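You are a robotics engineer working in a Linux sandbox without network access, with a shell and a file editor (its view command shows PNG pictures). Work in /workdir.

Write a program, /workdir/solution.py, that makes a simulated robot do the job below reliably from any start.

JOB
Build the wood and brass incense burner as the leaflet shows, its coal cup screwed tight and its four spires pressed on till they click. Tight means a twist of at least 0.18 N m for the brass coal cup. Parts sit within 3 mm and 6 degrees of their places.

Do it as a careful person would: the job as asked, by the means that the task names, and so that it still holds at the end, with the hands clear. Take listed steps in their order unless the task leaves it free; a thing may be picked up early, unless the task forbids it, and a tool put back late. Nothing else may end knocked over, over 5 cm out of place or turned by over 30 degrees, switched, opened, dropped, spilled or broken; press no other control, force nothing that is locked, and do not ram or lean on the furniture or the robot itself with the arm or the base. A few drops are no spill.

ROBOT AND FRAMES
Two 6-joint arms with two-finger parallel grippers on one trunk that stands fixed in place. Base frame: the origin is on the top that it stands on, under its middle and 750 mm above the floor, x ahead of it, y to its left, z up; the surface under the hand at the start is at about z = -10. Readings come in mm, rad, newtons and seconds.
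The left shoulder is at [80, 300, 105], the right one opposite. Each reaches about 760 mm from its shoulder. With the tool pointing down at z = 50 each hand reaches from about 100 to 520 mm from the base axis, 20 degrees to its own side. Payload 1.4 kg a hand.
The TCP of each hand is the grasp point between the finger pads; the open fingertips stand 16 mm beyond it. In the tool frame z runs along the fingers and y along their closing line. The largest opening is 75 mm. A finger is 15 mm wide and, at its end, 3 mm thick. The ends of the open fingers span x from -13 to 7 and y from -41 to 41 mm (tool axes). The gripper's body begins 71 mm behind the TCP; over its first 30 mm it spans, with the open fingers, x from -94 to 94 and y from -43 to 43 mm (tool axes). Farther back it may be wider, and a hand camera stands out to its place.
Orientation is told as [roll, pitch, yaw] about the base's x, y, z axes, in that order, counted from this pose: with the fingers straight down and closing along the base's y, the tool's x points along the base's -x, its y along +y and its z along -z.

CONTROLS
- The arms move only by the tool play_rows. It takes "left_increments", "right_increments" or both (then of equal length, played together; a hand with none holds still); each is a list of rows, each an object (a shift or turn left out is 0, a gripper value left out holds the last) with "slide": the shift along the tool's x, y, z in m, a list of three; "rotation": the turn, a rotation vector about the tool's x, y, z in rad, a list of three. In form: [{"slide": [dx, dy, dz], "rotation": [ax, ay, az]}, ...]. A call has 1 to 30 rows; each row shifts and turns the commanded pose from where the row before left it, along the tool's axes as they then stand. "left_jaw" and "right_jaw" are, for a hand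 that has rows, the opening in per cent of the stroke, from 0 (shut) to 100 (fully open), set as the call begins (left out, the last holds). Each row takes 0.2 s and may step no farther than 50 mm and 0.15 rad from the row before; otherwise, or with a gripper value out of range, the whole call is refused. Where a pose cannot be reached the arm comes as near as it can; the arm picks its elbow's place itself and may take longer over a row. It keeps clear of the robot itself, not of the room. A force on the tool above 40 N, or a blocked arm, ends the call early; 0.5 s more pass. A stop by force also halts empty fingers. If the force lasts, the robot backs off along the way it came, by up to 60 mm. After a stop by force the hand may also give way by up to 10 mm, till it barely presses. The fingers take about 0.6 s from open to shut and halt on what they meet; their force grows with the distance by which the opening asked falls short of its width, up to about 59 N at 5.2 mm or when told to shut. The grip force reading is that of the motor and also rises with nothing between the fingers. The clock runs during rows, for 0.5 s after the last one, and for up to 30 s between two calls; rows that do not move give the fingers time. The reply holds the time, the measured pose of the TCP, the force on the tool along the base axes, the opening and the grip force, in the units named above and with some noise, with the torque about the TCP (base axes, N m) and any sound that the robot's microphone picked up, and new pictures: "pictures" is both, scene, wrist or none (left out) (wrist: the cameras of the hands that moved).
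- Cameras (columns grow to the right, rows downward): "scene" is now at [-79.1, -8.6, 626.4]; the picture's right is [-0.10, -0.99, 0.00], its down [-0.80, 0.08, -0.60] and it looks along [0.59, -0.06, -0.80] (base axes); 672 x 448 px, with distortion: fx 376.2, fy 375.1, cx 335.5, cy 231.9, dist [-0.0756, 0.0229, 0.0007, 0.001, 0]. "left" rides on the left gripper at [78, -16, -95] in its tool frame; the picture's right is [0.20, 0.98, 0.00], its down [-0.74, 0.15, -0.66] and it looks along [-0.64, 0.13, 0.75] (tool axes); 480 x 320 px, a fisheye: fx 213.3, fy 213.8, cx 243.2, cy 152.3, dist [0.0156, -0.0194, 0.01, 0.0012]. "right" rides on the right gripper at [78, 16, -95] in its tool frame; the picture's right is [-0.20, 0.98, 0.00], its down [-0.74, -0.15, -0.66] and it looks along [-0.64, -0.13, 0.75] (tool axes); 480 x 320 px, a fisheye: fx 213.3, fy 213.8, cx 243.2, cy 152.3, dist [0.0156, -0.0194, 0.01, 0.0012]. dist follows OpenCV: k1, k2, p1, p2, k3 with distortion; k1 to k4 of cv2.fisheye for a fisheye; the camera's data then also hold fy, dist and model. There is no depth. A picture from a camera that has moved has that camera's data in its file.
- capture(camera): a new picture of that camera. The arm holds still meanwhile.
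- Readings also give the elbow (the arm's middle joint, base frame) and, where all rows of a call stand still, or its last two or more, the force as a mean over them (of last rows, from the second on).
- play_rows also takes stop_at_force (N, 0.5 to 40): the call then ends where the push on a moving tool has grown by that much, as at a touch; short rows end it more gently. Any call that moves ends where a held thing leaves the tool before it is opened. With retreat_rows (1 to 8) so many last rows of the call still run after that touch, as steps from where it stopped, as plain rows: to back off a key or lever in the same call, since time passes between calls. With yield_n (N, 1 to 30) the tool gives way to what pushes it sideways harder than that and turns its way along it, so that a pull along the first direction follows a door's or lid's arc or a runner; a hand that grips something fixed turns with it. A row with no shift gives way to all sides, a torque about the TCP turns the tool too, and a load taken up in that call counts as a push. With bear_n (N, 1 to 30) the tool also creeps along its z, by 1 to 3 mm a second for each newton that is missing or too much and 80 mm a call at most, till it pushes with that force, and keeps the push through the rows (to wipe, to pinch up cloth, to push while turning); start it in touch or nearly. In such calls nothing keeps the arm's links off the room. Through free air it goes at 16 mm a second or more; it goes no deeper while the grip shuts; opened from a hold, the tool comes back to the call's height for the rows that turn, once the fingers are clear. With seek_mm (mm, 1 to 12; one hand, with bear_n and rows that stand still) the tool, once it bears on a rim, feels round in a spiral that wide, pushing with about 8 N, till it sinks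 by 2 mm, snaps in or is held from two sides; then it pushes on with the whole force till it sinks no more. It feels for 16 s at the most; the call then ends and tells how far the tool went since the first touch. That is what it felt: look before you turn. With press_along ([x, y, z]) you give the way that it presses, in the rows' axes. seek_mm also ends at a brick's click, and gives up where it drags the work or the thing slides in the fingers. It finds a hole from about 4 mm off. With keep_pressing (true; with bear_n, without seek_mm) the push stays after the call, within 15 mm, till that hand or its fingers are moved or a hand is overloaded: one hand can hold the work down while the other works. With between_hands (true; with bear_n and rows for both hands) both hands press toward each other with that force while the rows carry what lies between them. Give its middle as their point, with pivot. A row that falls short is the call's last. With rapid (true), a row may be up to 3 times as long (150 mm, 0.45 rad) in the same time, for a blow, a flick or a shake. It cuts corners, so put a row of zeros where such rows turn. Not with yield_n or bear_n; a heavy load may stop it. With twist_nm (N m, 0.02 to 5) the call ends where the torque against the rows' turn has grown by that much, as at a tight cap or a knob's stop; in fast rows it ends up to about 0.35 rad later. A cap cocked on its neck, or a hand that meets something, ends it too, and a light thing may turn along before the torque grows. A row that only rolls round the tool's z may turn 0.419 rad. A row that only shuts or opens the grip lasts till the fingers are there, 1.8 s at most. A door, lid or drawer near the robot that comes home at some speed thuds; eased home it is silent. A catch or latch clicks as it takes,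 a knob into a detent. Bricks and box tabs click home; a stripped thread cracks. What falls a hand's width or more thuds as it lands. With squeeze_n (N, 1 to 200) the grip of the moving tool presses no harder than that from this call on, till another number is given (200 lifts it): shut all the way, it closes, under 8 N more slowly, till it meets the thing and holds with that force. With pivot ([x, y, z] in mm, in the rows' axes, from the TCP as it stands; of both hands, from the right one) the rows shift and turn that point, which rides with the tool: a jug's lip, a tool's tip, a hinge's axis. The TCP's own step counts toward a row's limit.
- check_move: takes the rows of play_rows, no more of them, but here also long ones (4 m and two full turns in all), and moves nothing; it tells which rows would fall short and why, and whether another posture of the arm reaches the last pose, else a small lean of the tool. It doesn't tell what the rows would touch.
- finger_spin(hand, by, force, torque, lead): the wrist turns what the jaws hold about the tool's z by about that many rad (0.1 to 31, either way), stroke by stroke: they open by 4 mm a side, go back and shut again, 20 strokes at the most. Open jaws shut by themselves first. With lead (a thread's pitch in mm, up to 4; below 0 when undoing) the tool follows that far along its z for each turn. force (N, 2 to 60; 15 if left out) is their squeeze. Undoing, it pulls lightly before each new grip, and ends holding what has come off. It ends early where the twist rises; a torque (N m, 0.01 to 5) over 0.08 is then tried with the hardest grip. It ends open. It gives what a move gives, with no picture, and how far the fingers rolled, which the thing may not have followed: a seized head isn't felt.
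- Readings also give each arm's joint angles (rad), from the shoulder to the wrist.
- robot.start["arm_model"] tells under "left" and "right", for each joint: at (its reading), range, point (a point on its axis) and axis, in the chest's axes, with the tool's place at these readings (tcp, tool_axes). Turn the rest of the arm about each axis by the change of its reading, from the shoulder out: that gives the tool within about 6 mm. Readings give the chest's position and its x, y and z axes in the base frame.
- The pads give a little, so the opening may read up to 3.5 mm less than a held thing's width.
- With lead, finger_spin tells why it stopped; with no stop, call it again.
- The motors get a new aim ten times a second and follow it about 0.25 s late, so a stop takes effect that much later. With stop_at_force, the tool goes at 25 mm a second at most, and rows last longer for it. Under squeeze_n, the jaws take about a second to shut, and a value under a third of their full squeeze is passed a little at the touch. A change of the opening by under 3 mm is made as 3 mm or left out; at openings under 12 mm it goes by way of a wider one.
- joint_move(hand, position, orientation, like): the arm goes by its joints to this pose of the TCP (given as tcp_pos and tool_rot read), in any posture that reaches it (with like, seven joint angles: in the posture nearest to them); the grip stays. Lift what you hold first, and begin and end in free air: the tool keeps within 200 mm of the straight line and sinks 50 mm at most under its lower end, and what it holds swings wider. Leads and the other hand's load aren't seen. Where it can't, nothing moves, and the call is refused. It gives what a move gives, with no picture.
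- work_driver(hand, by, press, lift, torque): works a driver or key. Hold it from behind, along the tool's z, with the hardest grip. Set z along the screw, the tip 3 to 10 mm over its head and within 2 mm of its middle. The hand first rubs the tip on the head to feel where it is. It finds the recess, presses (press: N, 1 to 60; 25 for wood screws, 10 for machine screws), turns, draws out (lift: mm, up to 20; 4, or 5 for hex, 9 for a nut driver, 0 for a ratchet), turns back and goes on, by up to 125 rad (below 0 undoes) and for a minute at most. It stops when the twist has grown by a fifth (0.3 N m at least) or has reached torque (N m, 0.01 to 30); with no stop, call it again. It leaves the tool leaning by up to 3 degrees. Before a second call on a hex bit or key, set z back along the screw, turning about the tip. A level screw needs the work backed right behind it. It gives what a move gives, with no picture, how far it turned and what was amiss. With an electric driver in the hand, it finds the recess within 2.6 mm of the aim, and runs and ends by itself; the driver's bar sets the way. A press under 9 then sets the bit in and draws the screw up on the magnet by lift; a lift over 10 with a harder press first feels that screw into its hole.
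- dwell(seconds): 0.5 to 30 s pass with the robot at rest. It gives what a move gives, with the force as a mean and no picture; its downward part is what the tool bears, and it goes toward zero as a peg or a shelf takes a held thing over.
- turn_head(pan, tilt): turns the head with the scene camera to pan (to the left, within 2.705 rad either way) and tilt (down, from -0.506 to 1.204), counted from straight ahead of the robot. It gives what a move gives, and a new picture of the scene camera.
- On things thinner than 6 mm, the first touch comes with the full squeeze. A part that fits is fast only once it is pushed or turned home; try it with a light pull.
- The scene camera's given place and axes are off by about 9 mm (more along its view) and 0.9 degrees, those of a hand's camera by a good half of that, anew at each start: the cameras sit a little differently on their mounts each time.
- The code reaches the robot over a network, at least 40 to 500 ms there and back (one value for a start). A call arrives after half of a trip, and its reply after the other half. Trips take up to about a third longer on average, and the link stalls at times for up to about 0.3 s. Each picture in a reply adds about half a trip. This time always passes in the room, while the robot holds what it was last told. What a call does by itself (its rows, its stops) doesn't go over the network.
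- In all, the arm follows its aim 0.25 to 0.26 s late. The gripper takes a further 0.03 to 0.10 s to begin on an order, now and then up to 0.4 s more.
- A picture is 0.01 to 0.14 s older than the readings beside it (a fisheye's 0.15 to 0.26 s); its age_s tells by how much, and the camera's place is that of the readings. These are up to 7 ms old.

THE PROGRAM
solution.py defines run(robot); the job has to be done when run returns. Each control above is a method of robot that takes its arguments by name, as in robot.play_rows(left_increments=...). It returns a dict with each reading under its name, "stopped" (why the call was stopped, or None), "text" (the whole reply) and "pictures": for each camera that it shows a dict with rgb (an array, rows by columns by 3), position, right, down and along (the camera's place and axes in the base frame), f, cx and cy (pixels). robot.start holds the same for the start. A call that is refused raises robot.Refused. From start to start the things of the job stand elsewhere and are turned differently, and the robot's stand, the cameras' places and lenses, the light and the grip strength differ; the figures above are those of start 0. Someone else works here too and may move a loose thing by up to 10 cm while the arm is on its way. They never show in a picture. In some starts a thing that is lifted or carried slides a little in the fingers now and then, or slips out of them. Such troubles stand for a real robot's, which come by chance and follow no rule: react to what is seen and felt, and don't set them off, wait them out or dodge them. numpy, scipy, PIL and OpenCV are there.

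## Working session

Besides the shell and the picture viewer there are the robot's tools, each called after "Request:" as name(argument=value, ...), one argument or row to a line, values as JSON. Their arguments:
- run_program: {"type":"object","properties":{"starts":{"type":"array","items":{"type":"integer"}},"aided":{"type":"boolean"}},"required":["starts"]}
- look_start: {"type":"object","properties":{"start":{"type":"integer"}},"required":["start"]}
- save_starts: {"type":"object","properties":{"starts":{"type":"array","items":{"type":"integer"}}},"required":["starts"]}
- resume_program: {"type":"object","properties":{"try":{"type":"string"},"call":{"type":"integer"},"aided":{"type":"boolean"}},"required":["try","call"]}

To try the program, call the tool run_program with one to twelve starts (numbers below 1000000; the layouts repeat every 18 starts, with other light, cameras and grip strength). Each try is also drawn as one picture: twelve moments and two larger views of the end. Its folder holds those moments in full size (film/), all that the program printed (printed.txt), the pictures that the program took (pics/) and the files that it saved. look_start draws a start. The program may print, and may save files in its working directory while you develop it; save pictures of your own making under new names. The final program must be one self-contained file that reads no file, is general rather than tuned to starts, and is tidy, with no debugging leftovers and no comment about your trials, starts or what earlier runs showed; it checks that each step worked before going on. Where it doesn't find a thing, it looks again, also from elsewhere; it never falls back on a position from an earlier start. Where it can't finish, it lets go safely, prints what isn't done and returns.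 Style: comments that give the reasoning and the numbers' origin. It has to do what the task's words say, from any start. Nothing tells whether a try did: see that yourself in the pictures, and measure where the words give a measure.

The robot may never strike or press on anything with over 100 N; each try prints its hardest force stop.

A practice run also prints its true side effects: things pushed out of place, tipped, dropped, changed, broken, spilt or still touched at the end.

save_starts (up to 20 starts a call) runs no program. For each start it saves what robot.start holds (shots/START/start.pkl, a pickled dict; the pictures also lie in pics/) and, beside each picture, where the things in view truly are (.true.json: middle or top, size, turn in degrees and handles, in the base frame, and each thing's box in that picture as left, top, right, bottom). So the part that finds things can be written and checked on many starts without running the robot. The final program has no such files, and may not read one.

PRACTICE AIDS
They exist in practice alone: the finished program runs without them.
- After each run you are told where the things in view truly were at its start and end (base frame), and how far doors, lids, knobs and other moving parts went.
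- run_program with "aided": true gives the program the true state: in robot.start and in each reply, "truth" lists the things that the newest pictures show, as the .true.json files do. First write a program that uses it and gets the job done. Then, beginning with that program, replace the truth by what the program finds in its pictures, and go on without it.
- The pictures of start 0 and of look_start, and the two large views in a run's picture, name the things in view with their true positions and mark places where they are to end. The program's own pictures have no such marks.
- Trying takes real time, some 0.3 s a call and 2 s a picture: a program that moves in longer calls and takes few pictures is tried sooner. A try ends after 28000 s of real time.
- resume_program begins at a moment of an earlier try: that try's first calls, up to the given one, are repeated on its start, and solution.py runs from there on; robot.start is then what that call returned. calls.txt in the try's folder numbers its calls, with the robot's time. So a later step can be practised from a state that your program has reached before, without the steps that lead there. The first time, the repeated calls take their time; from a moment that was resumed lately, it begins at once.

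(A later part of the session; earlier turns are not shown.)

View /workdir/v/a.png

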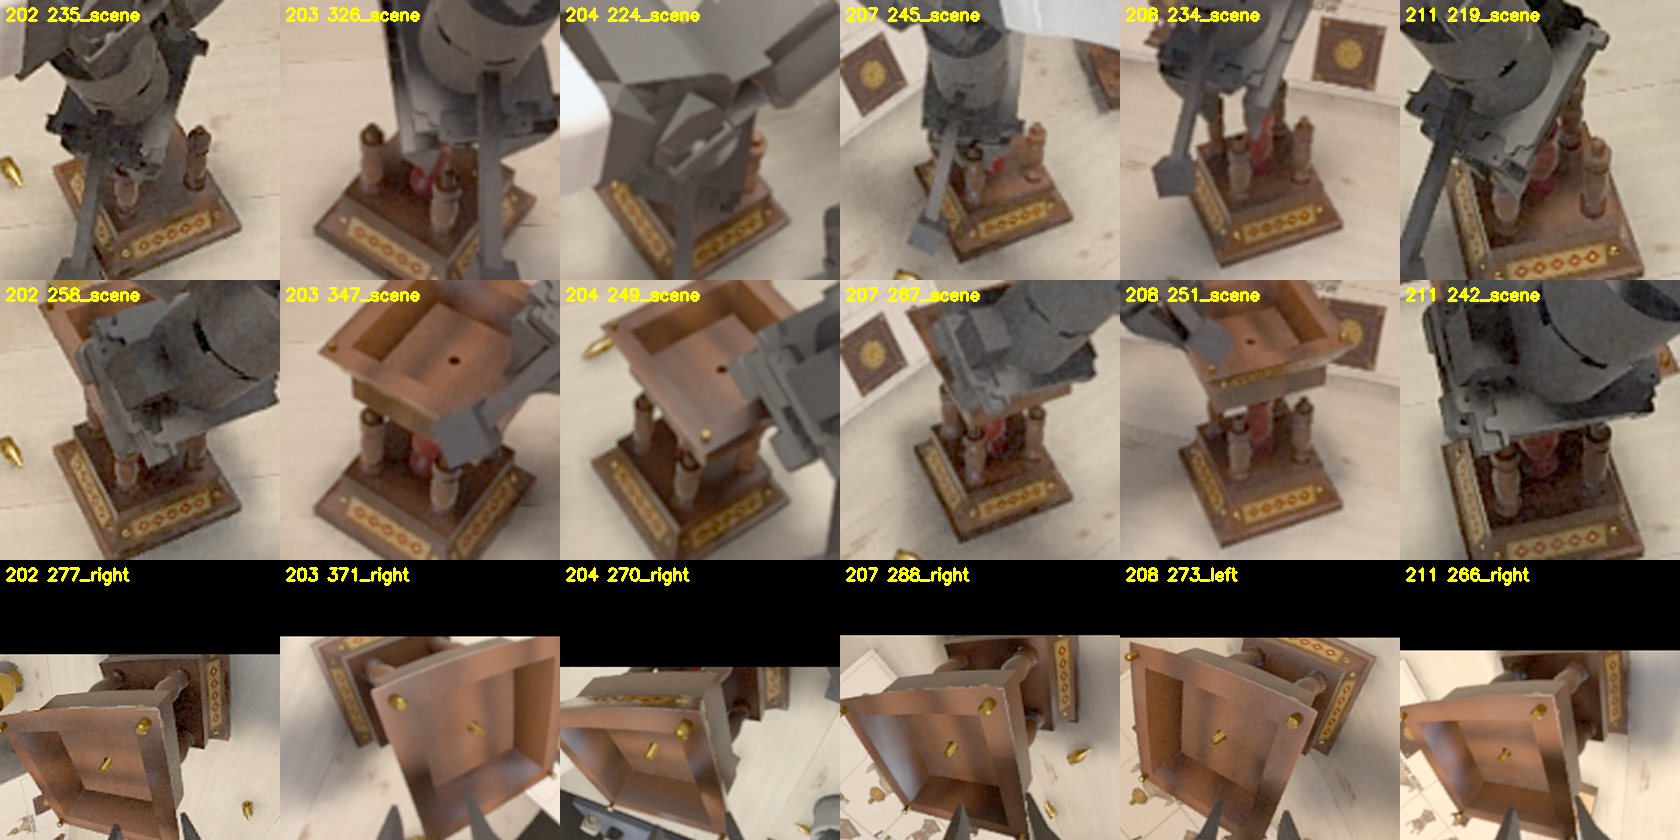

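```bash
cd /workdir && python3 - <<'EOF'
import cv2,numpy as np,json,glob
rows=[]
for s,ns,ft in [(202,['216_left','245_right'],(284,-120)),(203,['325_right','332_right'],(308,-65)),(204,['206_left','235_right'],(200,-213)),(207,['230_right','252_right'],(375,10))]:
    col=[]
    for n in ns:
        d=f'runs/083_start{s}/pics/{n}'
        im=cv2.imread(d+'.png')
        im=cv2.resize((255*(im/255.)**0.6).astype(np.uint8),(450,300))
        cv2.putText(im,f'{s} {n}',(5,290),0,0.55,(0,255,255),2); col.append(im)
    im=cv2.imread(sorted(glob.glob(f'runs/083_start{s}/film/*.png'))[-1]); col.append(cv2.resize(im,(450,300),interpolation=cv2.INTER_AREA))
    rows.append(np.vstack(col))
cv2.imwrite('v/a.png',np.hstack(rows))
EOF
```

```text
(no output)
```

View /workdir/v/a.png

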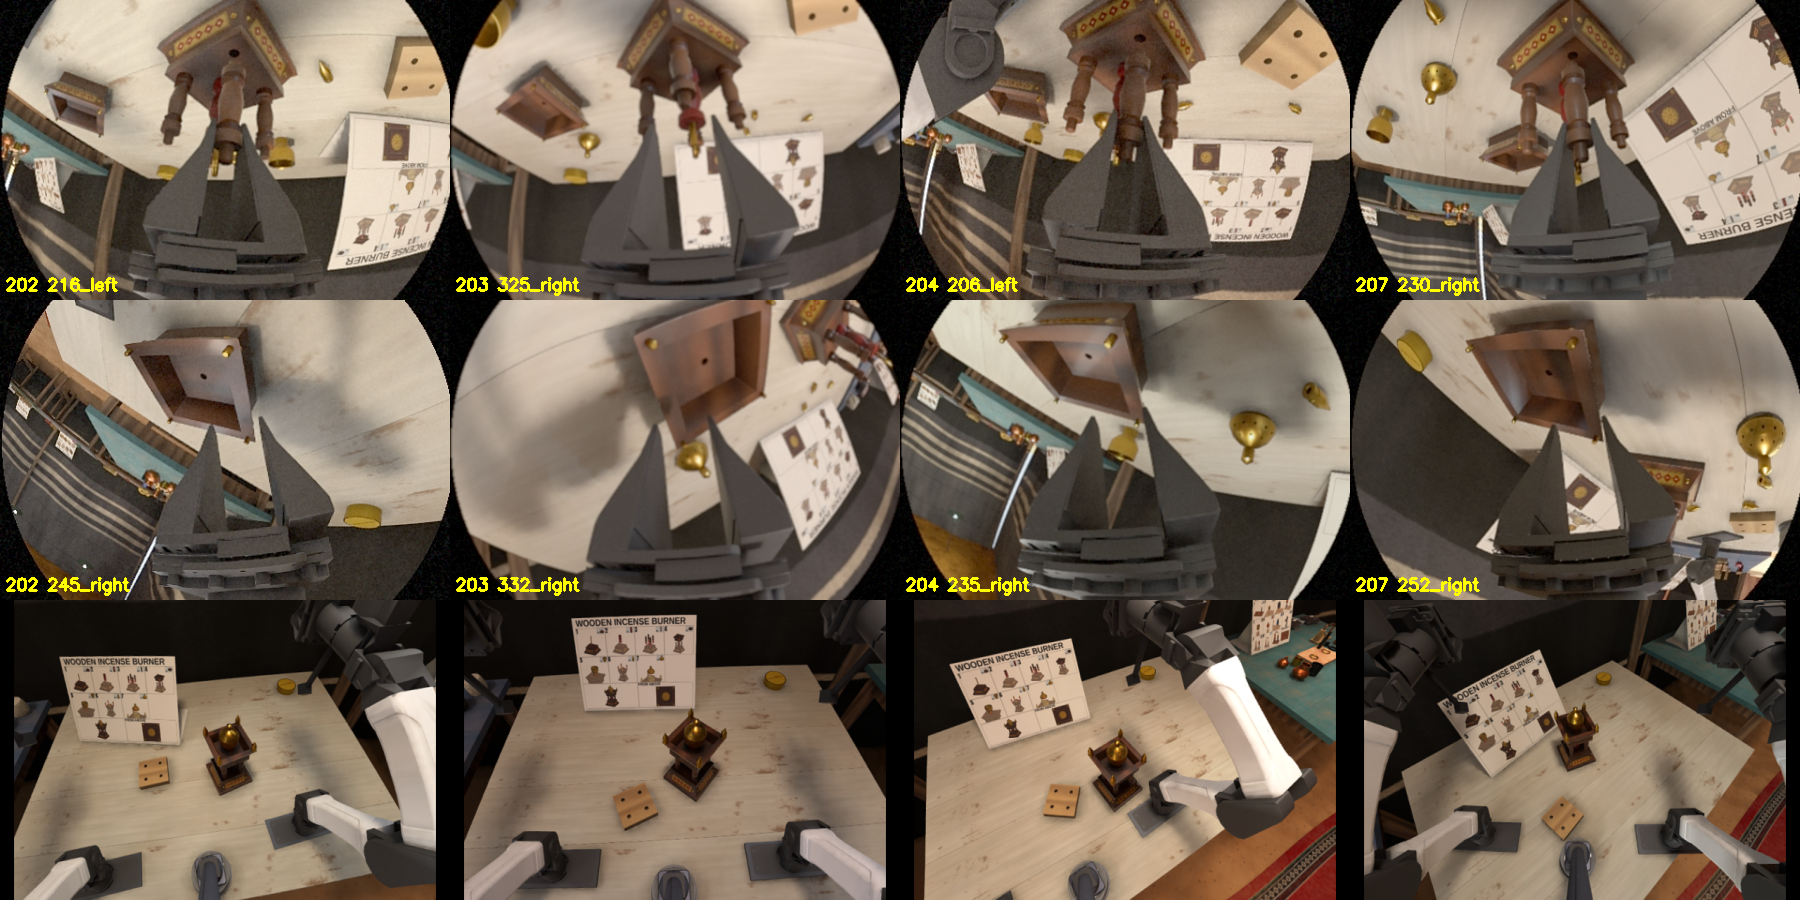

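```bash
cd /workdir && for s in 206; do echo $s: $(ls runs/083_start$s/pics | grep png | awk -F_ '$1>40 && $1<330' | sed 's/.png//; s/_left/l/; s/_right/r/; s/_scene/S/' | tr '\n' ' '); grep -v -E "play_rows$|capture$|joint_move$" runs/083_start$s/calls.txt | tr '\n' ';'; done; echo; echo 200: $(ls runs/083_start200/pics | grep png | awk -F_ '$1>690' | sed 's/.png//; s/_left/l/; s/_right/r/; s/_scene/S/' | tr '\n' ' '); grep -v -E "play_rows$|capture$|joint_move$" runs/083_start200/calls.txt | tr '\n' ';'
```

```text
206: 046l 050l 051S 054l 086l 087l 094r 096r 098r 104r 108r 109S 116r 131r 132S 134r 135S 138r 139r 145l 147l 150l 153l 158l 159S 164l 166l 170l 171S 173l 174l 175S 181r 184S 185S 186S 189l 190S 194l 207l 208S 211l 212l 215l 217l 220l 224l 227l 228S 230l 241l 242S 245l 246l 252r 254r 256r 262r 267r 268S 270r 279r 280S 285r 286S 289r 290r 293r 295r 297r 300r 305r 306S 310r
7 15.1 s turn_head;9 17.3 s turn_head;13 32.1 s turn_head;20 44.6 s turn_head;23 46.7 s turn_head;158 235.2 s turn_head;160 239.2 s turn_head;633 945.4 s turn_head;
200: 691r 695r 699r 700S 702r 723r 726r 728r 730r 733r 736r 737S 738S 741r 743r 745r 748r 751r 752S 754r 770r 774r 776r 778r 782r 785r 786S 788r 807r
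7 15.8 s turn_head;9 18.2 s turn_head;13 33.4 s turn_head;20 47.0 s turn_head;23 49.5 s turn_head;580 929.6 s turn_head;693 1111.9 s turn_head;
```

View /workdir/runs/083_start200/film.png

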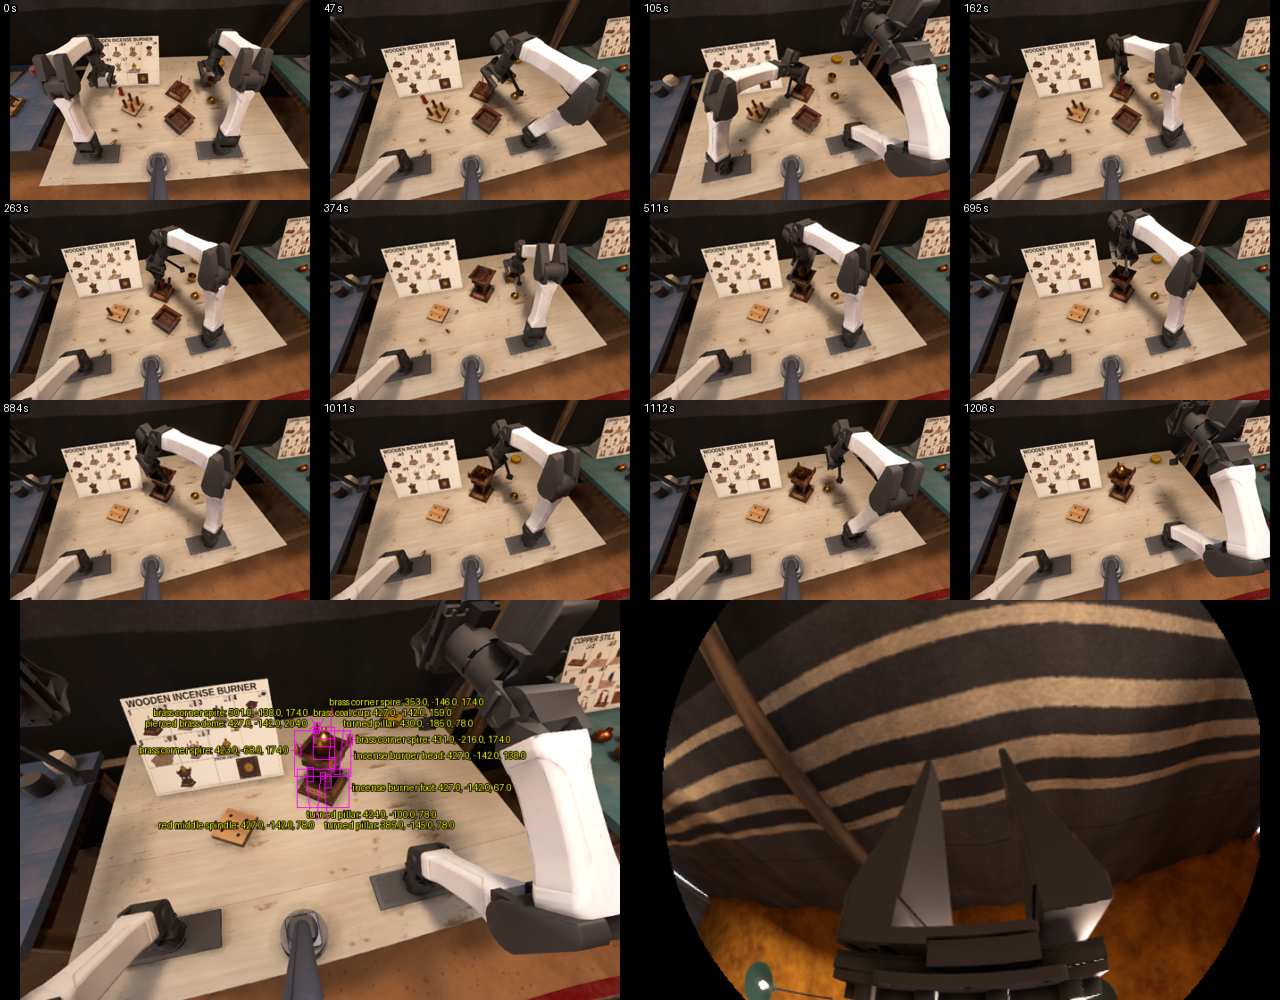

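```bash
cd /workdir && python3 - <<'EOF'
import cv2,numpy as np,json,glob
ims=[]
for s,n in [(206,'153_left'),(206,'158_left'),(206,'164_left'),(206,'166_left'),(206,'173_left'),(206,'189_left'),(203,'256_left'),(203,'263_right'),(203,'268_right'),(200,'770_right'),(200,'778_right'),(200,'807_right')]:
    im=cv2.imread(f'runs/083_start{s}/pics/{n}.png')
    im=cv2.resize((255*(im/255.)**0.6).astype(np.uint8),(420,280))
    cv2.putText(im,f'{s} {n}',(5,270),0,0.55,(0,255,255),2); ims.append(im)
cv2.imwrite('v/a.png',np.vstack([np.hstack(ims[i:i+3]) for i in range(0,12,3)]))
EOF
```

```text
(no output)
```

View /workdir/v/a.png

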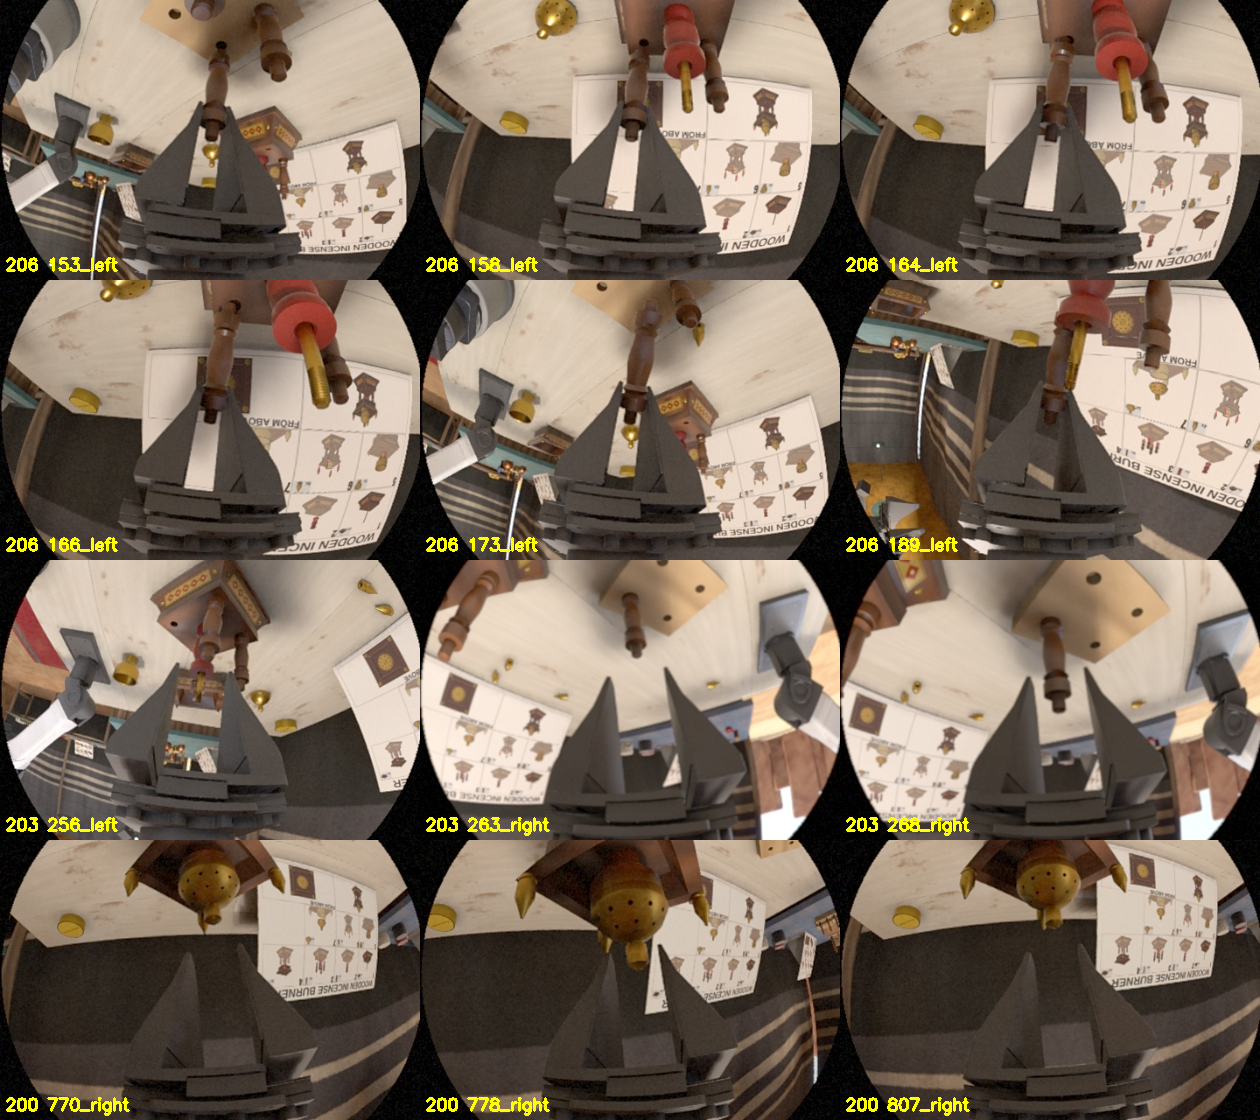

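Request:
run_program(
  starts=[212,213,214,215,216,217,218,219,220,221,222,223],
)

```text
start 212: the program ran to its end; ended at 1271 s after 814 calls; force stops 0; side effects: none; picture: runs/084_start212/film.png
truly, at the start (base frame, mm): incense burner foot middle [399.0, 91.0, 67.0], turned 2.0 degrees; turned pillar middle [250.0, 219.0, 44.0], turned -97.0 degrees; turned pillar middle [243.0, 168.0, 44.0], turned -97.0 degrees; turned pillar middle [198.0, 226.0, 44.0], turned -97.0 degrees; turned pillar middle [192.0, 174.0, 44.0], turned -97.0 degrees; red middle spindle middle [394.0, -47.0, 23.0], turned 172.0 degrees; incense burner head middle [260.0, -188.0, 20.0], turned 93.0 degrees; pierced brass dome middle [191.0, 12.0, 17.0], turned -178.0 degrees; brass coal cup middle [125.0, -199.0, 19.0], turned -115.0 degrees; brass corner spire middle [290.0, 59.0, -1.0], turned 104.0 degrees; brass corner spire middle [411.0, 246.0, -1.0], turned 90.0 degrees; brass corner spire middle [404.0, 379.0, -1.0], turned 145.0 degrees; brass corner spire middle [111.0, 181.0, -1.0], turned -123.0 degrees; pillar holder middle [221.0, 197.0, 2.0], turned -97.0 degrees; leaflet middle [638.0, 177.0, 124.0], turned -99.0 degrees; tin of brass polish middle [660.0, -398.0, 6.0], turned -81.0 degrees
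truly, at the end (base frame, mm): incense burner foot middle [396.0, 94.0, 67.0], turned 0.0 degrees; turned pillar middle [366.0, 64.0, 77.0], turned -105.0 degrees; turned pillar middle [366.0, 124.0, 77.0], turned -135.0 degrees; red middle spindle middle [396.0, 94.0, 77.0], turned -173.0 degrees; incense burner head middle [396.0, 94.0, 137.0], turned 89.0 degrees; pierced brass dome middle [396.0, 93.0, 203.0], turned -152.0 degrees; brass coal cup middle [396.0, 94.0, 158.0], turned -81.0 degrees; brass corner spire middle [448.0, 41.0, 174.0], turned -121.0 degrees; brass corner spire middle [344.0, 147.0, 174.0], turned 138.0 degrees; brass corner spire middle [343.0, 42.0, 174.0], turned 127.0 degrees; brass corner spire middle [449.0, 146.0, 174.0], turned -179.0 degrees
The incense burner is built.

start 213: the program ran to its end; ended at 1484 s after 838 calls; force stops 0; side effects: none; picture: runs/084_start213/film.png
truly, at the start (base frame, mm): incense burner foot middle [340.0, -177.0, 66.0], turned -87.0 degrees; turned pillar middle [128.0, 131.0, 42.0], turned -64.0 degrees; turned pillar middle [151.0, 84.0, 42.0], turned -64.0 degrees; turned pillar middle [82.0, 108.0, 42.0], turned -64.0 degrees; turned pillar middle [104.0, 61.0, 42.0], turned -64.0 degrees; red middle spindle middle [155.0, -13.0, 22.0], turned -138.0 degrees; incense burner head middle [271.0, 38.0, 18.0], turned 173.0 degrees; pierced brass dome middle [275.0, -338.0, 15.0], turned 1.0 degrees; brass coal cup middle [194.0, -160.0, 17.0], turned 91.0 degrees; brass corner spire middle [161.0, 219.0, -2.0], turned 136.0 degrees; brass corner spire middle [214.0, 306.0, -2.0], turned 131.0 degrees; brass corner spire middle [339.0, 188.0, -2.0], turned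 -35.0 degrees; brass corner spire middle [403.0, 208.0, -2.0], turned 30.0 degrees; leaflet middle [582.0, 152.0, 123.0], turned -94.0 degrees; tin of brass polish middle [616.0, -429.0, 4.0], turned -77.0 degrees; pillar holder middle [116.0, 96.0, 0.0], turned -64.0 degrees
truly, at the end (base frame, mm): incense burner foot middle [338.0, -174.0, 66.0], turned -89.0 degrees; turned pillar middle [368.0, -203.0, 76.0], turned 166.0 degrees; turned pillar middle [308.0, -204.0, 76.0], turned -75.0 degrees; turned pillar middle [307.0, -144.0, 76.0], turned -45.0 degrees; red middle spindle middle [337.0, -174.0, 76.0], turned 164.0 degrees; incense burner head middle [338.0, -174.0, 136.0], turned -180.0 degrees; pierced brass dome middle [337.0, -174.0, 202.0], turned 76.0 degrees; brass coal cup middle [338.0, -174.0, 157.0], turned 67.0 degrees; brass corner spire middle [285.0, -226.0, 173.0], turned 124.0 degrees; brass corner spire middle [390.0, -121.0, 173.0], turned 135.0 degrees; brass corner spire middle [390.0, -226.0, 173.0], turned 104.0 degrees; brass corner spire middle [285.0, -121.0, 173.0], turned 121.0 degrees
Taking it up anew: the spire needs another grip.
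Taking it up anew: the spire needs another grip.
The incense burner is built.

start 214: the program ran to its end; ended at 1068 s after 715 calls; force stops 0; side effects: none; picture: runs/084_start214/film.png
truly, at the start (base frame, mm): incense burner foot middle [212.0, -26.0, 71.0], turned 105.0 degrees; turned pillar middle [293.0, 155.0, 48.0], turned -96.0 degrees; turned pillar middle [288.0, 103.0, 48.0], turned -96.0 degrees; turned pillar middle [242.0, 161.0, 48.0], turned -96.0 degrees; turned pillar middle [236.0, 109.0, 48.0], turned -96.0 degrees; red middle spindle middle [486.0, 29.0, 28.0], turned 23.0 degrees; incense burner head middle [365.0, -227.0, 24.0], turned -172.0 degrees; pierced brass dome middle [372.0, -86.0, 21.0], turned -49.0 degrees; brass coal cup middle [498.0, -182.0, 23.0], turned -129.0 degrees; brass corner spire middle [301.0, 307.0, 4.0], turned -144.0 degrees; brass corner spire middle [396.0, 99.0, 4.0], turned 118.0 degrees; brass corner spire middle [271.0, 400.0, 4.0], turned -114.0 degrees; brass corner spire middle [450.0, 100.0, 4.0], turned -150.0 degrees; pillar holder middle [265.0, 132.0, 6.0], turned -96.0 degrees; tin of brass polish middle [664.0, -529.0, 10.0], turned -83.0 degrees; leaflet middle [676.0, 13.0, 129.0], turned -94.0 degrees
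truly, at the end (base frame, mm): incense burner foot middle [211.0, -27.0, 71.0], turned 104.0 degrees; turned pillar middle [175.0, -4.0, 82.0], turned -107.0 degrees; turned pillar middle [189.0, -63.0, 82.0], turned -107.0 degrees; turned pillar middle [234.0, 9.0, 82.0], turned -122.0 degrees; incense burner head middle [212.0, -27.0, 142.0], turned -167.0 degrees; pierced brass dome middle [211.0, -26.0, 208.0], turned -36.0 degrees; brass coal cup middle [211.0, -27.0, 163.0], turned -157.0 degrees; brass corner spire middle [251.0, 36.0, 178.0], turned 132.0 degrees; brass corner spire middle [149.0, 13.0, 178.0], turned 56.0 degrees; brass corner spire middle [172.0, -89.0, 178.0], turned 91.0 degrees; brass corner spire middle [274.0, -66.0, 178.0], turned -78.0 degrees
The incense burner is built.

start 215: the program ran to its end; ended at 1413 s after 783 calls; force stops 0; side effects: none; picture: runs/084_start215/film.png
truly, at the start (base frame, mm): incense burner foot middle [297.0, -208.0, 67.0], turned -71.0 degrees; turned pillar middle [238.0, 104.0, 43.0], turned -83.0 degrees; turned pillar middle [245.0, 52.0, 43.0], turned -83.0 degrees; turned pillar middle [186.0, 97.0, 43.0], turned -83.0 degrees; turned pillar middle [193.0, 46.0, 43.0], turned -83.0 degrees; red middle spindle middle [454.0, -124.0, 23.0], turned -35.0 degrees; incense burner head middle [382.0, -391.0, 19.0], turned -68.0 degrees; pierced brass dome middle [107.0, -117.0, 16.0], turned 35.0 degrees; brass coal cup middle [155.0, -542.0, 18.0], turned -77.0 degrees; brass corner spire middle [461.0, 73.0, -1.0], turned 91.0 degrees; brass corner spire middle [246.0, -54.0, -1.0], turned -131.0 degrees; brass corner spire middle [151.0, -41.0, -1.0], turned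 79.0 degrees; brass corner spire middle [337.0, -73.0, -1.0], turned -13.0 degrees; pillar holder middle [215.0, 75.0, 1.0], turned -83.0 degrees; leaflet middle [600.0, -7.0, 124.0], turned -88.0 degrees; tin of brass polish middle [593.0, -599.0, 5.0], turned -80.0 degrees
truly, at the end (base frame, mm): incense burner foot middle [296.0, -209.0, 67.0], turned -74.0 degrees; turned pillar middle [333.0, -231.0, 77.0], turned -176.0 degrees; turned pillar middle [316.0, -173.0, 77.0], turned -75.0 degrees; turned pillar middle [275.0, -246.0, 77.0], turned -107.0 degrees; turned pillar middle [259.0, -189.0, 77.0], turned -165.0 degrees; red middle spindle middle [296.0, -210.0, 77.0], turned -35.0 degrees; incense burner head middle [295.0, -210.0, 137.0], turned 15.0 degrees; pierced brass dome middle [296.0, -209.0, 203.0], turned 52.0 degrees; brass coal cup middle [296.0, -209.0, 158.0], turned -35.0 degrees; brass corner spire middle [332.0, -146.0, 174.0], turned 59.0 degrees; brass corner spire middle [231.0, -173.0, 174.0], turned 137.0 degrees; brass corner spire middle [258.0, -274.0, 174.0], turned 164.0 degrees; brass corner spire middle [360.0, -247.0, 174.0], turned -136.0 degrees
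Taking it up anew: the dome is not where it was.
Taking it up anew: the left arm stopped: stopped in row 5 (left hand): the held thing left the tool; the commanded pose is now the measured one.
The incense burner is built.

start 216: the program ran to its end; ended at 1174 s after 794 calls; force stops 0; side effects: none; picture: runs/084_start216/film.png
truly, at the start (base frame, mm): incense burner foot middle [413.0, -102.0, 67.0], turned -170.0 degrees; turned pillar middle [277.0, 87.0, 44.0], turned -111.0 degrees; turned pillar middle [258.0, 39.0, 44.0], turned -111.0 degrees; turned pillar middle [229.0, 106.0, 44.0], turned -111.0 degrees; turned pillar middle [210.0, 58.0, 44.0], turned -111.0 degrees; red middle spindle middle [366.0, 84.0, 24.0], turned -139.0 degrees; incense burner head middle [461.0, -376.0, 20.0], turned 179.0 degrees; pierced brass dome middle [296.0, -210.0, 17.0], turned -116.0 degrees; brass coal cup middle [469.0, -571.0, 19.0], turned -158.0 degrees; brass corner spire middle [430.0, 195.0, -1.0], turned 36.0 degrees; brass corner spire middle [381.0, 141.0, -1.0], turned -1.0 degrees; brass corner spire middle [352.0, 25.0, -1.0], turned 36.0 degrees; brass corner spire middle [261.0, -52.0, -1.0], turned -51.0 degrees; pillar holder middle [244.0, 73.0, 2.0], turned -111.0 degrees; leaflet middle [639.0, -33.0, 125.0], turned -94.0 degrees; tin of brass polish middle [703.0, -534.0, 6.0], turned -75.0 degrees
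truly, at the end (base frame, mm): incense burner foot middle [414.0, -101.0, 67.0], turned -171.0 degrees; turned pillar middle [380.0, -75.0, 78.0], turned -97.0 degrees; turned pillar middle [388.0, -135.0, 78.0], turned -128.0 degrees; turned pillar middle [447.0, -126.0, 78.0], turned 158.0 degrees; red middle spindle middle [413.0, -101.0, 78.0], turned -177.0 degrees; incense burner head middle [414.0, -101.0, 138.0], turned -83.0 degrees; pierced brass dome middle [414.0, -100.0, 204.0], turned -94.0 degrees; brass coal cup middle [414.0, -101.0, 159.0], turned -149.0 degrees; brass corner spire middle [355.0, -56.0, 174.0], turned 128.0 degrees; brass corner spire middle [472.0, -146.0, 174.0], turned 100.0 degrees; brass corner spire middle [459.0, -42.0, 174.0], turned 129.0 degrees; brass corner spire middle [368.0, -160.0, 174.0], turned 141.0 degrees
The incense burner is built.

start 217: the program ran to its end; ended at 1231 s after 732 calls; force stops 0; side effects: none; picture: runs/084_start217/film.png
truly, at the start (base frame, mm): incense burner foot middle [307.0, -35.0, 71.0], turned 91.0 degrees; turned pillar middle [306.0, 137.0, 48.0], turned -78.0 degrees; turned pillar middle [317.0, 86.0, 48.0], turned -78.0 degrees; turned pillar middle [255.0, 126.0, 48.0], turned -78.0 degrees; turned pillar middle [266.0, 75.0, 48.0], turned -78.0 degrees; red middle spindle middle [104.0, 71.0, 28.0], turned 111.0 degrees; incense burner head middle [442.0, -320.0, 24.0], turned -3.0 degrees; pierced brass dome middle [493.0, -525.0, 21.0], turned -141.0 degrees; brass coal cup middle [266.0, -187.0, 23.0], turned -79.0 degrees; brass corner spire middle [454.0, -11.0, 4.0], turned 112.0 degrees; brass corner spire middle [445.0, 286.0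, 4.0], turned 168.0 degrees; brass corner spire middle [412.0, 60.0, 4.0], turned 70.0 degrees; brass corner spire middle [476.0, 75.0, 4.0], turned 28.0 degrees; leaflet middle [625.0, 195.0, 129.0], turned -90.0 degrees; pillar holder middle [286.0, 106.0, 6.0], turned -78.0 degrees; tin of brass polish middle [723.0, -473.0, 10.0], turned -75.0 degrees
truly, at the end (base frame, mm): incense burner foot middle [306.0, -34.0, 71.0], turned 88.0 degrees; turned pillar middle [275.0, -63.0, 82.0], turned -77.0 degrees; turned pillar middle [336.0, -65.0, 82.0], turned -122.0 degrees; turned pillar middle [278.0, -3.0, 82.0], turned -78.0 degrees; turned pillar middle [337.0, -5.0, 82.0], turned -122.0 degrees; red middle spindle middle [307.0, -35.0, 82.0], turned 62.0 degrees; incense burner head middle [307.0, -34.0, 142.0], turned -3.0 degrees; pierced brass dome middle [306.0, -34.0, 208.0], turned -69.0 degrees; brass coal cup middle [306.0, -34.0, 163.0], turned -107.0 degrees; brass corner spire middle [252.0, -84.0, 178.0], turned -178.0 degrees; brass corner spire middle [257.0, 21.0, 178.0], turned 168.0 degrees; brass corner spire middle [357.0, -89.0, 178.0], turned 130.0 degrees; brass corner spire middle [362.0, 16.0, 178.0], turned 146.0 degrees
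The incense burner is built.

start 218: the program ran to its end; ended at 1245 s after 798 calls; force stops 0; side effects: none; picture: runs/084_start218/film.png
truly, at the start (base frame, mm): incense burner foot middle [428.0, -143.0, 75.0], turned 141.0 degrees; turned pillar middle [362.0, 153.0, 52.0], turned -120.0 degrees; turned pillar middle [336.0, 108.0, 52.0], turned -120.0 degrees; turned pillar middle [317.0, 179.0, 52.0], turned -120.0 degrees; turned pillar middle [291.0, 134.0, 52.0], turned -120.0 degrees; red middle spindle middle [429.0, 222.0, 32.0], turned 26.0 degrees; incense burner head middle [223.0, -119.0, 28.0], turned -140.0 degrees; pierced brass dome middle [355.0, -340.0, 25.0], turned 133.0 degrees; brass coal cup middle [496.0, -365.0, 27.0], turned 179.0 degrees; brass corner spire middle [116.0, 221.0, 8.0], turned -45.0 degrees; brass corner spire middle [182.0, 229.0, 8.0], turned -96.0 degrees; brass corner spire middle [309.0, 40.0, 8.0], turned 145.0 degrees; brass corner spire middle [207.0, 99.0, 8.0], turned 38.0 degrees; pillar holder middle [327.0, 144.0, 10.0], turned -120.0 degrees; leaflet middle [599.0, 186.0, 133.0], turned -90.0 degrees; tin of brass polish middle [705.0, -492.0, 14.0], turned -77.0 degrees
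truly, at the end (base frame, mm): incense burner foot middle [428.0, -141.0, 75.0], turned 139.0 degrees; turned pillar middle [426.0, -99.0, 86.0], turned -147.0 degrees; turned pillar middle [431.0, -183.0, 86.0], turned -117.0 degrees; turned pillar middle [386.0, -144.0, 86.0], turned -177.0 degrees; turned pillar middle [471.0, -139.0, 86.0], turned -147.0 degrees; red middle spindle middle [428.0, -141.0, 86.0], turned -15.0 degrees; incense burner head middle [429.0, -141.0, 146.0], turned 138.0 degrees; pierced brass dome middle [428.0, -140.0, 212.0], turned 151.0 degrees; brass coal cup middle [428.0, -141.0, 167.0], turned 94.0 degrees; brass corner spire middle [503.0, -138.0, 182.0], turned 104.0 degrees; brass corner spire middle [355.0, -145.0, 182.0], turned 126.0 degrees; brass corner spire middle [432.0, -215.0, 182.0], turned -169.0 degrees; brass corner spire middle [425.0, -67.0, 182.0], turned 138.0 degrees
The incense burner is built.

start 219: the program ran to its end; ended at 1190 s after 767 calls; force stops 0; side effects: none; picture: runs/084_start219/film.png
truly, at the start (base frame, mm): incense burner foot middle [400.0, -187.0, 71.0], turned -49.0 degrees; turned pillar middle [319.0, 62.0, 47.0], turned -94.0 degrees; turned pillar middle [315.0, 10.0, 47.0], turned -94.0 degrees; turned pillar middle [267.0, 65.0, 47.0], turned -94.0 degrees; turned pillar middle [263.0, 13.0, 47.0], turned -94.0 degrees; red middle spindle middle [319.0, 199.0, 27.0], turned 106.0 degrees; incense burner head middle [420.0, -475.0, 23.0], turned -151.0 degrees; pierced brass dome middle [229.0, -454.0, 20.0], turned 36.0 degrees; brass coal cup middle [472.0, -336.0, 22.0], turned 154.0 degrees; brass corner spire middle [166.0, -53.0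, 3.0], turned 111.0 degrees; brass corner spire middle [261.0, 263.0, 3.0], turned 152.0 degrees; brass corner spire middle [199.0, 52.0, 3.0], turned -92.0 degrees; brass corner spire middle [380.0, 114.0, 3.0], turned 7.0 degrees; leaflet middle [552.0, 135.0, 128.0], turned -90.0 degrees; pillar holder middle [291.0, 37.0, 5.0], turned -94.0 degrees; tin of brass polish middle [667.0, -586.0, 9.0], turned -81.0 degrees
truly, at the end (base frame, mm): incense burner foot middle [399.0, -187.0, 71.0], turned -50.0 degrees; turned pillar middle [441.0, -191.0, 81.0], turned -155.0 degrees; turned pillar middle [404.0, -145.0, 81.0], turned -50.0 degrees; turned pillar middle [396.0, -229.0, 81.0], turned -96.0 degrees; turned pillar middle [357.0, -183.0, 81.0], turned -155.0 degrees; red middle spindle middle [399.0, -187.0, 81.0], turned 91.0 degrees; incense burner head middle [400.0, -187.0, 141.0], turned -141.0 degrees; pierced brass dome middle [399.0, -187.0, 207.0], turned 121.0 degrees; brass coal cup middle [399.0, -187.0, 162.0], turned 43.0 degrees; brass corner spire middle [392.0, -260.0, 178.0], turned -175.0 degrees; brass corner spire middle [474.0, -194.0, 178.0], turned 87.0 degrees; brass corner spire middle [407.0, -113.0, 178.0], turned 129.0 degrees; brass corner spire middle [326.0, -179.0, 178.0], turned 114.0 degrees
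The incense burner is built.

start 220: the program ran to its end; ended at 1261 s after 762 calls; force stops 0; side effects: none; picture: runs/084_start220/film.png
truly, at the start (base frame, mm): incense burner foot middle [284.0, -118.0, 70.0], turned 11.0 degrees; turned pillar middle [373.0, 164.0, 46.0], turned -90.0 degrees; turned pillar middle [373.0, 112.0, 46.0], turned -90.0 degrees; turned pillar middle [321.0, 164.0, 46.0], turned -90.0 degrees; turned pillar middle [321.0, 112.0, 46.0], turned -90.0 degrees; red middle spindle middle [359.0, 292.0, 26.0], turned -28.0 degrees; incense burner head middle [249.0, -399.0, 22.0], turned -147.0 degrees; pierced brass dome middle [513.0, -202.0, 19.0], turned 109.0 degrees; brass coal cup middle [522.0, -103.0, 21.0], turned 49.0 degrees; brass corner spire middle [335.0, -11.0, 2.0], turned -158.0 degrees; brass corner spire middle [323.0, 239.0, 2.0], turned 90.0 degrees; brass corner spire middle [158.0, 38.0, 2.0], turned 113.0 degrees; brass corner spire middle [310.0, 316.0, 2.0], turned 32.0 degrees; pillar holder middle [347.0, 138.0, 4.0], turned -90.0 degrees; leaflet middle [597.0, 206.0, 127.0], turned -107.0 degrees; tin of brass polish middle [647.0, -496.0, 8.0], turned -84.0 degrees
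truly, at the end (base frame, mm): incense burner foot middle [285.0, -121.0, 70.0], turned 10.0 degrees; turned pillar middle [250.0, -97.0, 80.0], turned -91.0 degrees; turned pillar middle [261.0, -156.0, 80.0], turned -95.0 degrees; turned pillar middle [310.0, -87.0, 80.0], turned -80.0 degrees; red middle spindle middle [286.0, -122.0, 80.0], turned -87.0 degrees; incense burner head middle [285.0, -121.0, 140.0], turned 9.0 degrees; pierced brass dome middle [285.0, -120.0, 206.0], turned 133.0 degrees; brass coal cup middle [285.0, -121.0, 161.0], turned -17.0 degrees; brass corner spire middle [242.0, -182.0, 177.0], turned 127.0 degrees; brass corner spire middle [328.0, -61.0, 177.0], turned 130.0 degrees; brass corner spire middle [345.0, -165.0, 177.0], turned -143.0 degrees; brass corner spire middle [225.0, -78.0, 177.0], turned 110.0 degrees
The incense burner is built.

start 221: the program ran to its end; ended at 1266 s after 780 calls; force stops 0; side effects: none; picture: runs/084_start221/film.png
truly, at the start (base frame, mm): incense burner foot middle [309.0, -65.0, 72.0], turned -129.0 degrees; turned pillar middle [226.0, 139.0, 49.0], turned -66.0 degrees; turned pillar middle [248.0, 91.0, 49.0], turned -66.0 degrees; turned pillar middle [179.0, 117.0, 49.0], turned -66.0 degrees; turned pillar middle [200.0, 70.0, 49.0], turned -66.0 degrees; red middle spindle middle [252.0, 284.0, 28.0], turned 23.0 degrees; incense burner head middle [346.0, -288.0, 25.0], turned 13.0 degrees; pierced brass dome middle [507.0, -284.0, 22.0], turned 36.0 degrees; brass coal cup middle [182.0, -256.0, 24.0], turned 21.0 degrees; brass corner spire middle [535.0, 65.0, 4.0], turned -160.0 degrees; brass corner spire middle [211.0, 390.0, 4.0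], turned 166.0 degrees; brass corner spire middle [484.0, 72.0, 4.0], turned 14.0 degrees; brass corner spire middle [507.0, 214.0, 4.0], turned -47.0 degrees; pillar holder middle [213.0, 104.0, 7.0], turned -66.0 degrees; leaflet middle [680.0, 108.0, 129.0], turned -91.0 degrees; tin of brass polish middle [714.0, -445.0, 11.0], turned -77.0 degrees
truly, at the end (base frame, mm): incense burner foot middle [309.0, -64.0, 72.0], turned -130.0 degrees; turned pillar middle [351.0, -60.0, 82.0], turned -146.0 degrees; turned pillar middle [306.0, -21.0, 82.0], turned -100.0 degrees; turned pillar middle [267.0, -67.0, 82.0], turned -131.0 degrees; turned pillar middle [313.0, -106.0, 82.0], turned -71.0 degrees; red middle spindle middle [309.0, -63.0, 82.0], turned -62.0 degrees; incense burner head middle [309.0, -64.0, 142.0], turned 49.0 degrees; pierced brass dome middle [309.0, -64.0, 208.0], turned 85.0 degrees; brass coal cup middle [309.0, -64.0, 163.0], turned -36.0 degrees; brass corner spire middle [314.0, -138.0, 179.0], turned -98.0 degrees; brass corner spire middle [235.0, -68.0, 179.0], turned 154.0 degrees; brass corner spire middle [383.0, -59.0, 179.0], turned -46.0 degrees; brass corner spire middle [304.0, 11.0, 179.0], turned 122.0 degrees
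Taking it up anew: the left arm stopped: stopped in row 14 (left hand): the held thing left the tool; the commanded pose is now the measured one.
The incense burner is built.

start 222: the program ran to its end; ended at 1165 s after 759 calls; force stops 0; side effects: none; picture: runs/084_start222/film.png
truly, at the start (base frame, mm): incense burner foot middle [208.0, -114.0, 74.0], turned 9.0 degrees; turned pillar middle [291.0, 74.0, 51.0], turned -126.0 degrees; turned pillar middle [261.0, 32.0, 51.0], turned -126.0 degrees; turned pillar middle [249.0, 105.0, 51.0], turned -126.0 degrees; turned pillar middle [219.0, 63.0, 51.0], turned -126.0 degrees; red middle spindle middle [250.0, 277.0, 31.0], turned 57.0 degrees; incense burner head middle [225.0, -347.0, 27.0], turned 48.0 degrees; pierced brass dome middle [394.0, -269.0, 24.0], turned 91.0 degrees; brass coal cup middle [384.0, -499.0, 26.0], turned -150.0 degrees; brass corner spire middle [400.0, 108.0, 7.0], turned -96.0 degrees; brass corner spire middle [357.0, -189.0, 7.0], turned 31.0 degrees; brass corner spire middle [371.0, -93.0, 7.0], turned 103.0 degrees; brass corner spire middle [58.0, 180.0, 7.0], turned -15.0 degrees; pillar holder middle [255.0, 69.0, 9.0], turned -126.0 degrees; leaflet middle [660.0, 12.0, 132.0], turned -100.0 degrees; tin of brass polish middle [645.0, -577.0, 13.0], turned -81.0 degrees
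truly, at the end (base frame, mm): incense burner foot middle [211.0, -117.0, 74.0], turned 9.0 degrees; turned pillar middle [186.0, -151.0, 85.0], turned 174.0 degrees; turned pillar middle [236.0, -83.0, 85.0], turned -156.0 degrees; turned pillar middle [177.0, -92.0, 85.0], turned -127.0 degrees; red middle spindle middle [211.0, -117.0, 85.0], turned -42.0 degrees; incense burner head middle [211.0, -117.0, 145.0], turned -172.0 degrees; pierced brass dome middle [394.0, -269.0, 24.0], turned 91.0 degrees; brass coal cup middle [211.0, -117.0, 166.0], turned -138.0 degrees; brass corner spire middle [167.0, -177.0, 181.0], turned 130.0 degrees; brass corner spire middle [271.0, -161.0, 181.0], turned -138.0 degrees; brass corner spire middle [255.0, -57.0, 181.0], turned -130.0 degrees; brass corner spire middle [85.0, 189.0, 6.0], turned 77.0 degrees; pillar holder middle [254.0, 69.0, 9.0], turned -126.0 degrees
Taking it up anew: no hand can bring the spire to its place.
Taking it up anew: no hand can bring the spire to its place.
Taking it up anew: the left arm stopped: row 1 (row 1: the arm would meet the robot's body; short by 5.0 mm and 0.0 rad).
Taking it up anew: the left hand met something on its way.
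Taking it up anew: the left hand met something on its way.
Taking it up anew: the left hand met something on its way.
Taking it up anew: the left hand met something on its way.
Taking it up anew: the left hand met something on its way.
Taking it up anew: the left hand met something on its way.
Taking it up anew: the left hand met something on its way.
Taking it up anew: the left hand met something on its way.
Giving up: too many moves have failed. Not fitted: spire, dome.

start 223: the program ran to its end; ended at 1763 s after 1168 calls; force stops 0; side effects: none; picture: runs/084_start223/film.png
truly, at the start (base frame, mm): incense burner foot middle [309.0, -425.0, 67.0], turned -23.0 degrees; turned pillar middle [241.0, 85.0, 43.0], turned -63.0 degrees; turned pillar middle [264.0, 38.0, 43.0], turned -63.0 degrees; turned pillar middle [195.0, 61.0, 43.0], turned -63.0 degrees; turned pillar middle [218.0, 15.0, 43.0], turned -63.0 degrees; red middle spindle middle [154.0, -85.0, 23.0], turned -151.0 degrees; incense burner head middle [304.0, -158.0, 19.0], turned 137.0 degrees; pierced brass dome middle [48.0, -482.0, 16.0], turned -51.0 degrees; brass coal cup middle [135.0, -183.0, 18.0], turned 142.0 degrees; brass corner spire middle [400.0, 98.0, -1.0], turned 31.0 degrees; brass corner spire middle [60.0, -108.0, -1.0], turned -82.0 degrees; brass corner spire middle [345.0, 90.0, -1.0], turned 77.0 degrees; brass corner spire middle [71.0, 46.0, -1.0], turned -79.0 degrees; leaflet middle [569.0, -118.0, 124.0], turned -92.0 degrees; pillar holder middle [229.0, 50.0, 1.0], turned -63.0 degrees; tin of brass polish middle [563.0, -580.0, 5.0], turned -78.0 degrees
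truly, at the end (base frame, mm): incense burner foot middle [230.0, -378.0, 67.0], turned -39.0 degrees; turned pillar middle [234.0, -420.0, 77.0], turned 154.0 degrees; turned pillar middle [272.0, -374.0, 77.0], turned -129.0 degrees; turned pillar middle [188.0, -382.0, 77.0], turned -140.0 degrees; turned pillar middle [225.0, -336.0, 77.0], turned 170.0 degrees; red middle spindle middle [230.0, -378.0, 77.0], turned 116.0 degrees; incense burner head middle [229.0, -378.0, 137.0], turned 140.0 degrees; pierced brass dome middle [48.0, -482.0, 16.0], turned -51.0 degrees; brass coal cup middle [230.0, -378.0, 158.0], turned 49.0 degrees; brass corner spire middle [236.0, -452.0, 174.0], turned 73.0 degrees; brass corner spire middle [303.0, -371.0, 174.0], turned 167.0 degrees; brass corner spire middle [222.0, -304.0, 174.0], turned 95.0 degrees; brass corner spire middle [156.0, -385.0, 175.0], turned 101.0 degrees
Taking it up anew: the spindle does not sit right.
Taking it up anew: the pillar does not sit right.
Taking it up anew: the pillar does not sit right.
Taking it up anew: the pillar does not sit right.
Taking it up anew: the left arm stopped: stopped in row 11 (left hand): the held thing left the tool; the commanded pose is now the measured one.
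Taking it up anew: no hand can bring the spire to its place.
Taking it up anew: no hand can bring the spire to its place.
Taking it up anew: the right arm stopped: row 3 (row 3: the arm would meet the robot's body; short by 3.0 mm and 0.017 rad).
Taking it up anew: the right arm stopped: row 2 (row 2: the arm would meet the robot's body; short by 4.0 mm and 0.017 rad).
Taking it up anew: the right arm stopped: row 3 (row 3: the arm would meet the robot's body; short by 3.0 mm and 0.017 rad).
Taking it up anew: the right arm stopped: row 1 (row 1: the arm would meet the robot's body; short by 3.0 mm and 0.017 rad).
Taking it up anew: the right arm stopped: row 3 (row 3: the arm would meet the robot's body; short by 3.0 mm and 0.017 rad).
Taking it up anew: the right arm stopped: row 2 (row 2: the arm would meet the robot's body; short by 5.0 mm and 0.017 rad).
Taking it up anew: the right arm stopped: row 2 (row 2: the arm would meet the robot's body; short by 4.0 mm and 0.017 rad).
Taking it up anew: the right arm stopped: row 3 (row 3: the arm would meet the robot's body; short by 4.0 mm and 0.017 rad).
Taking it up anew: the right arm stopped: row 2 (row 2: the arm would meet the robot's body; short by 4.0 mm and 0.017 rad).
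Giving up: too many moves have failed. Not fitted: spire, dome.
```

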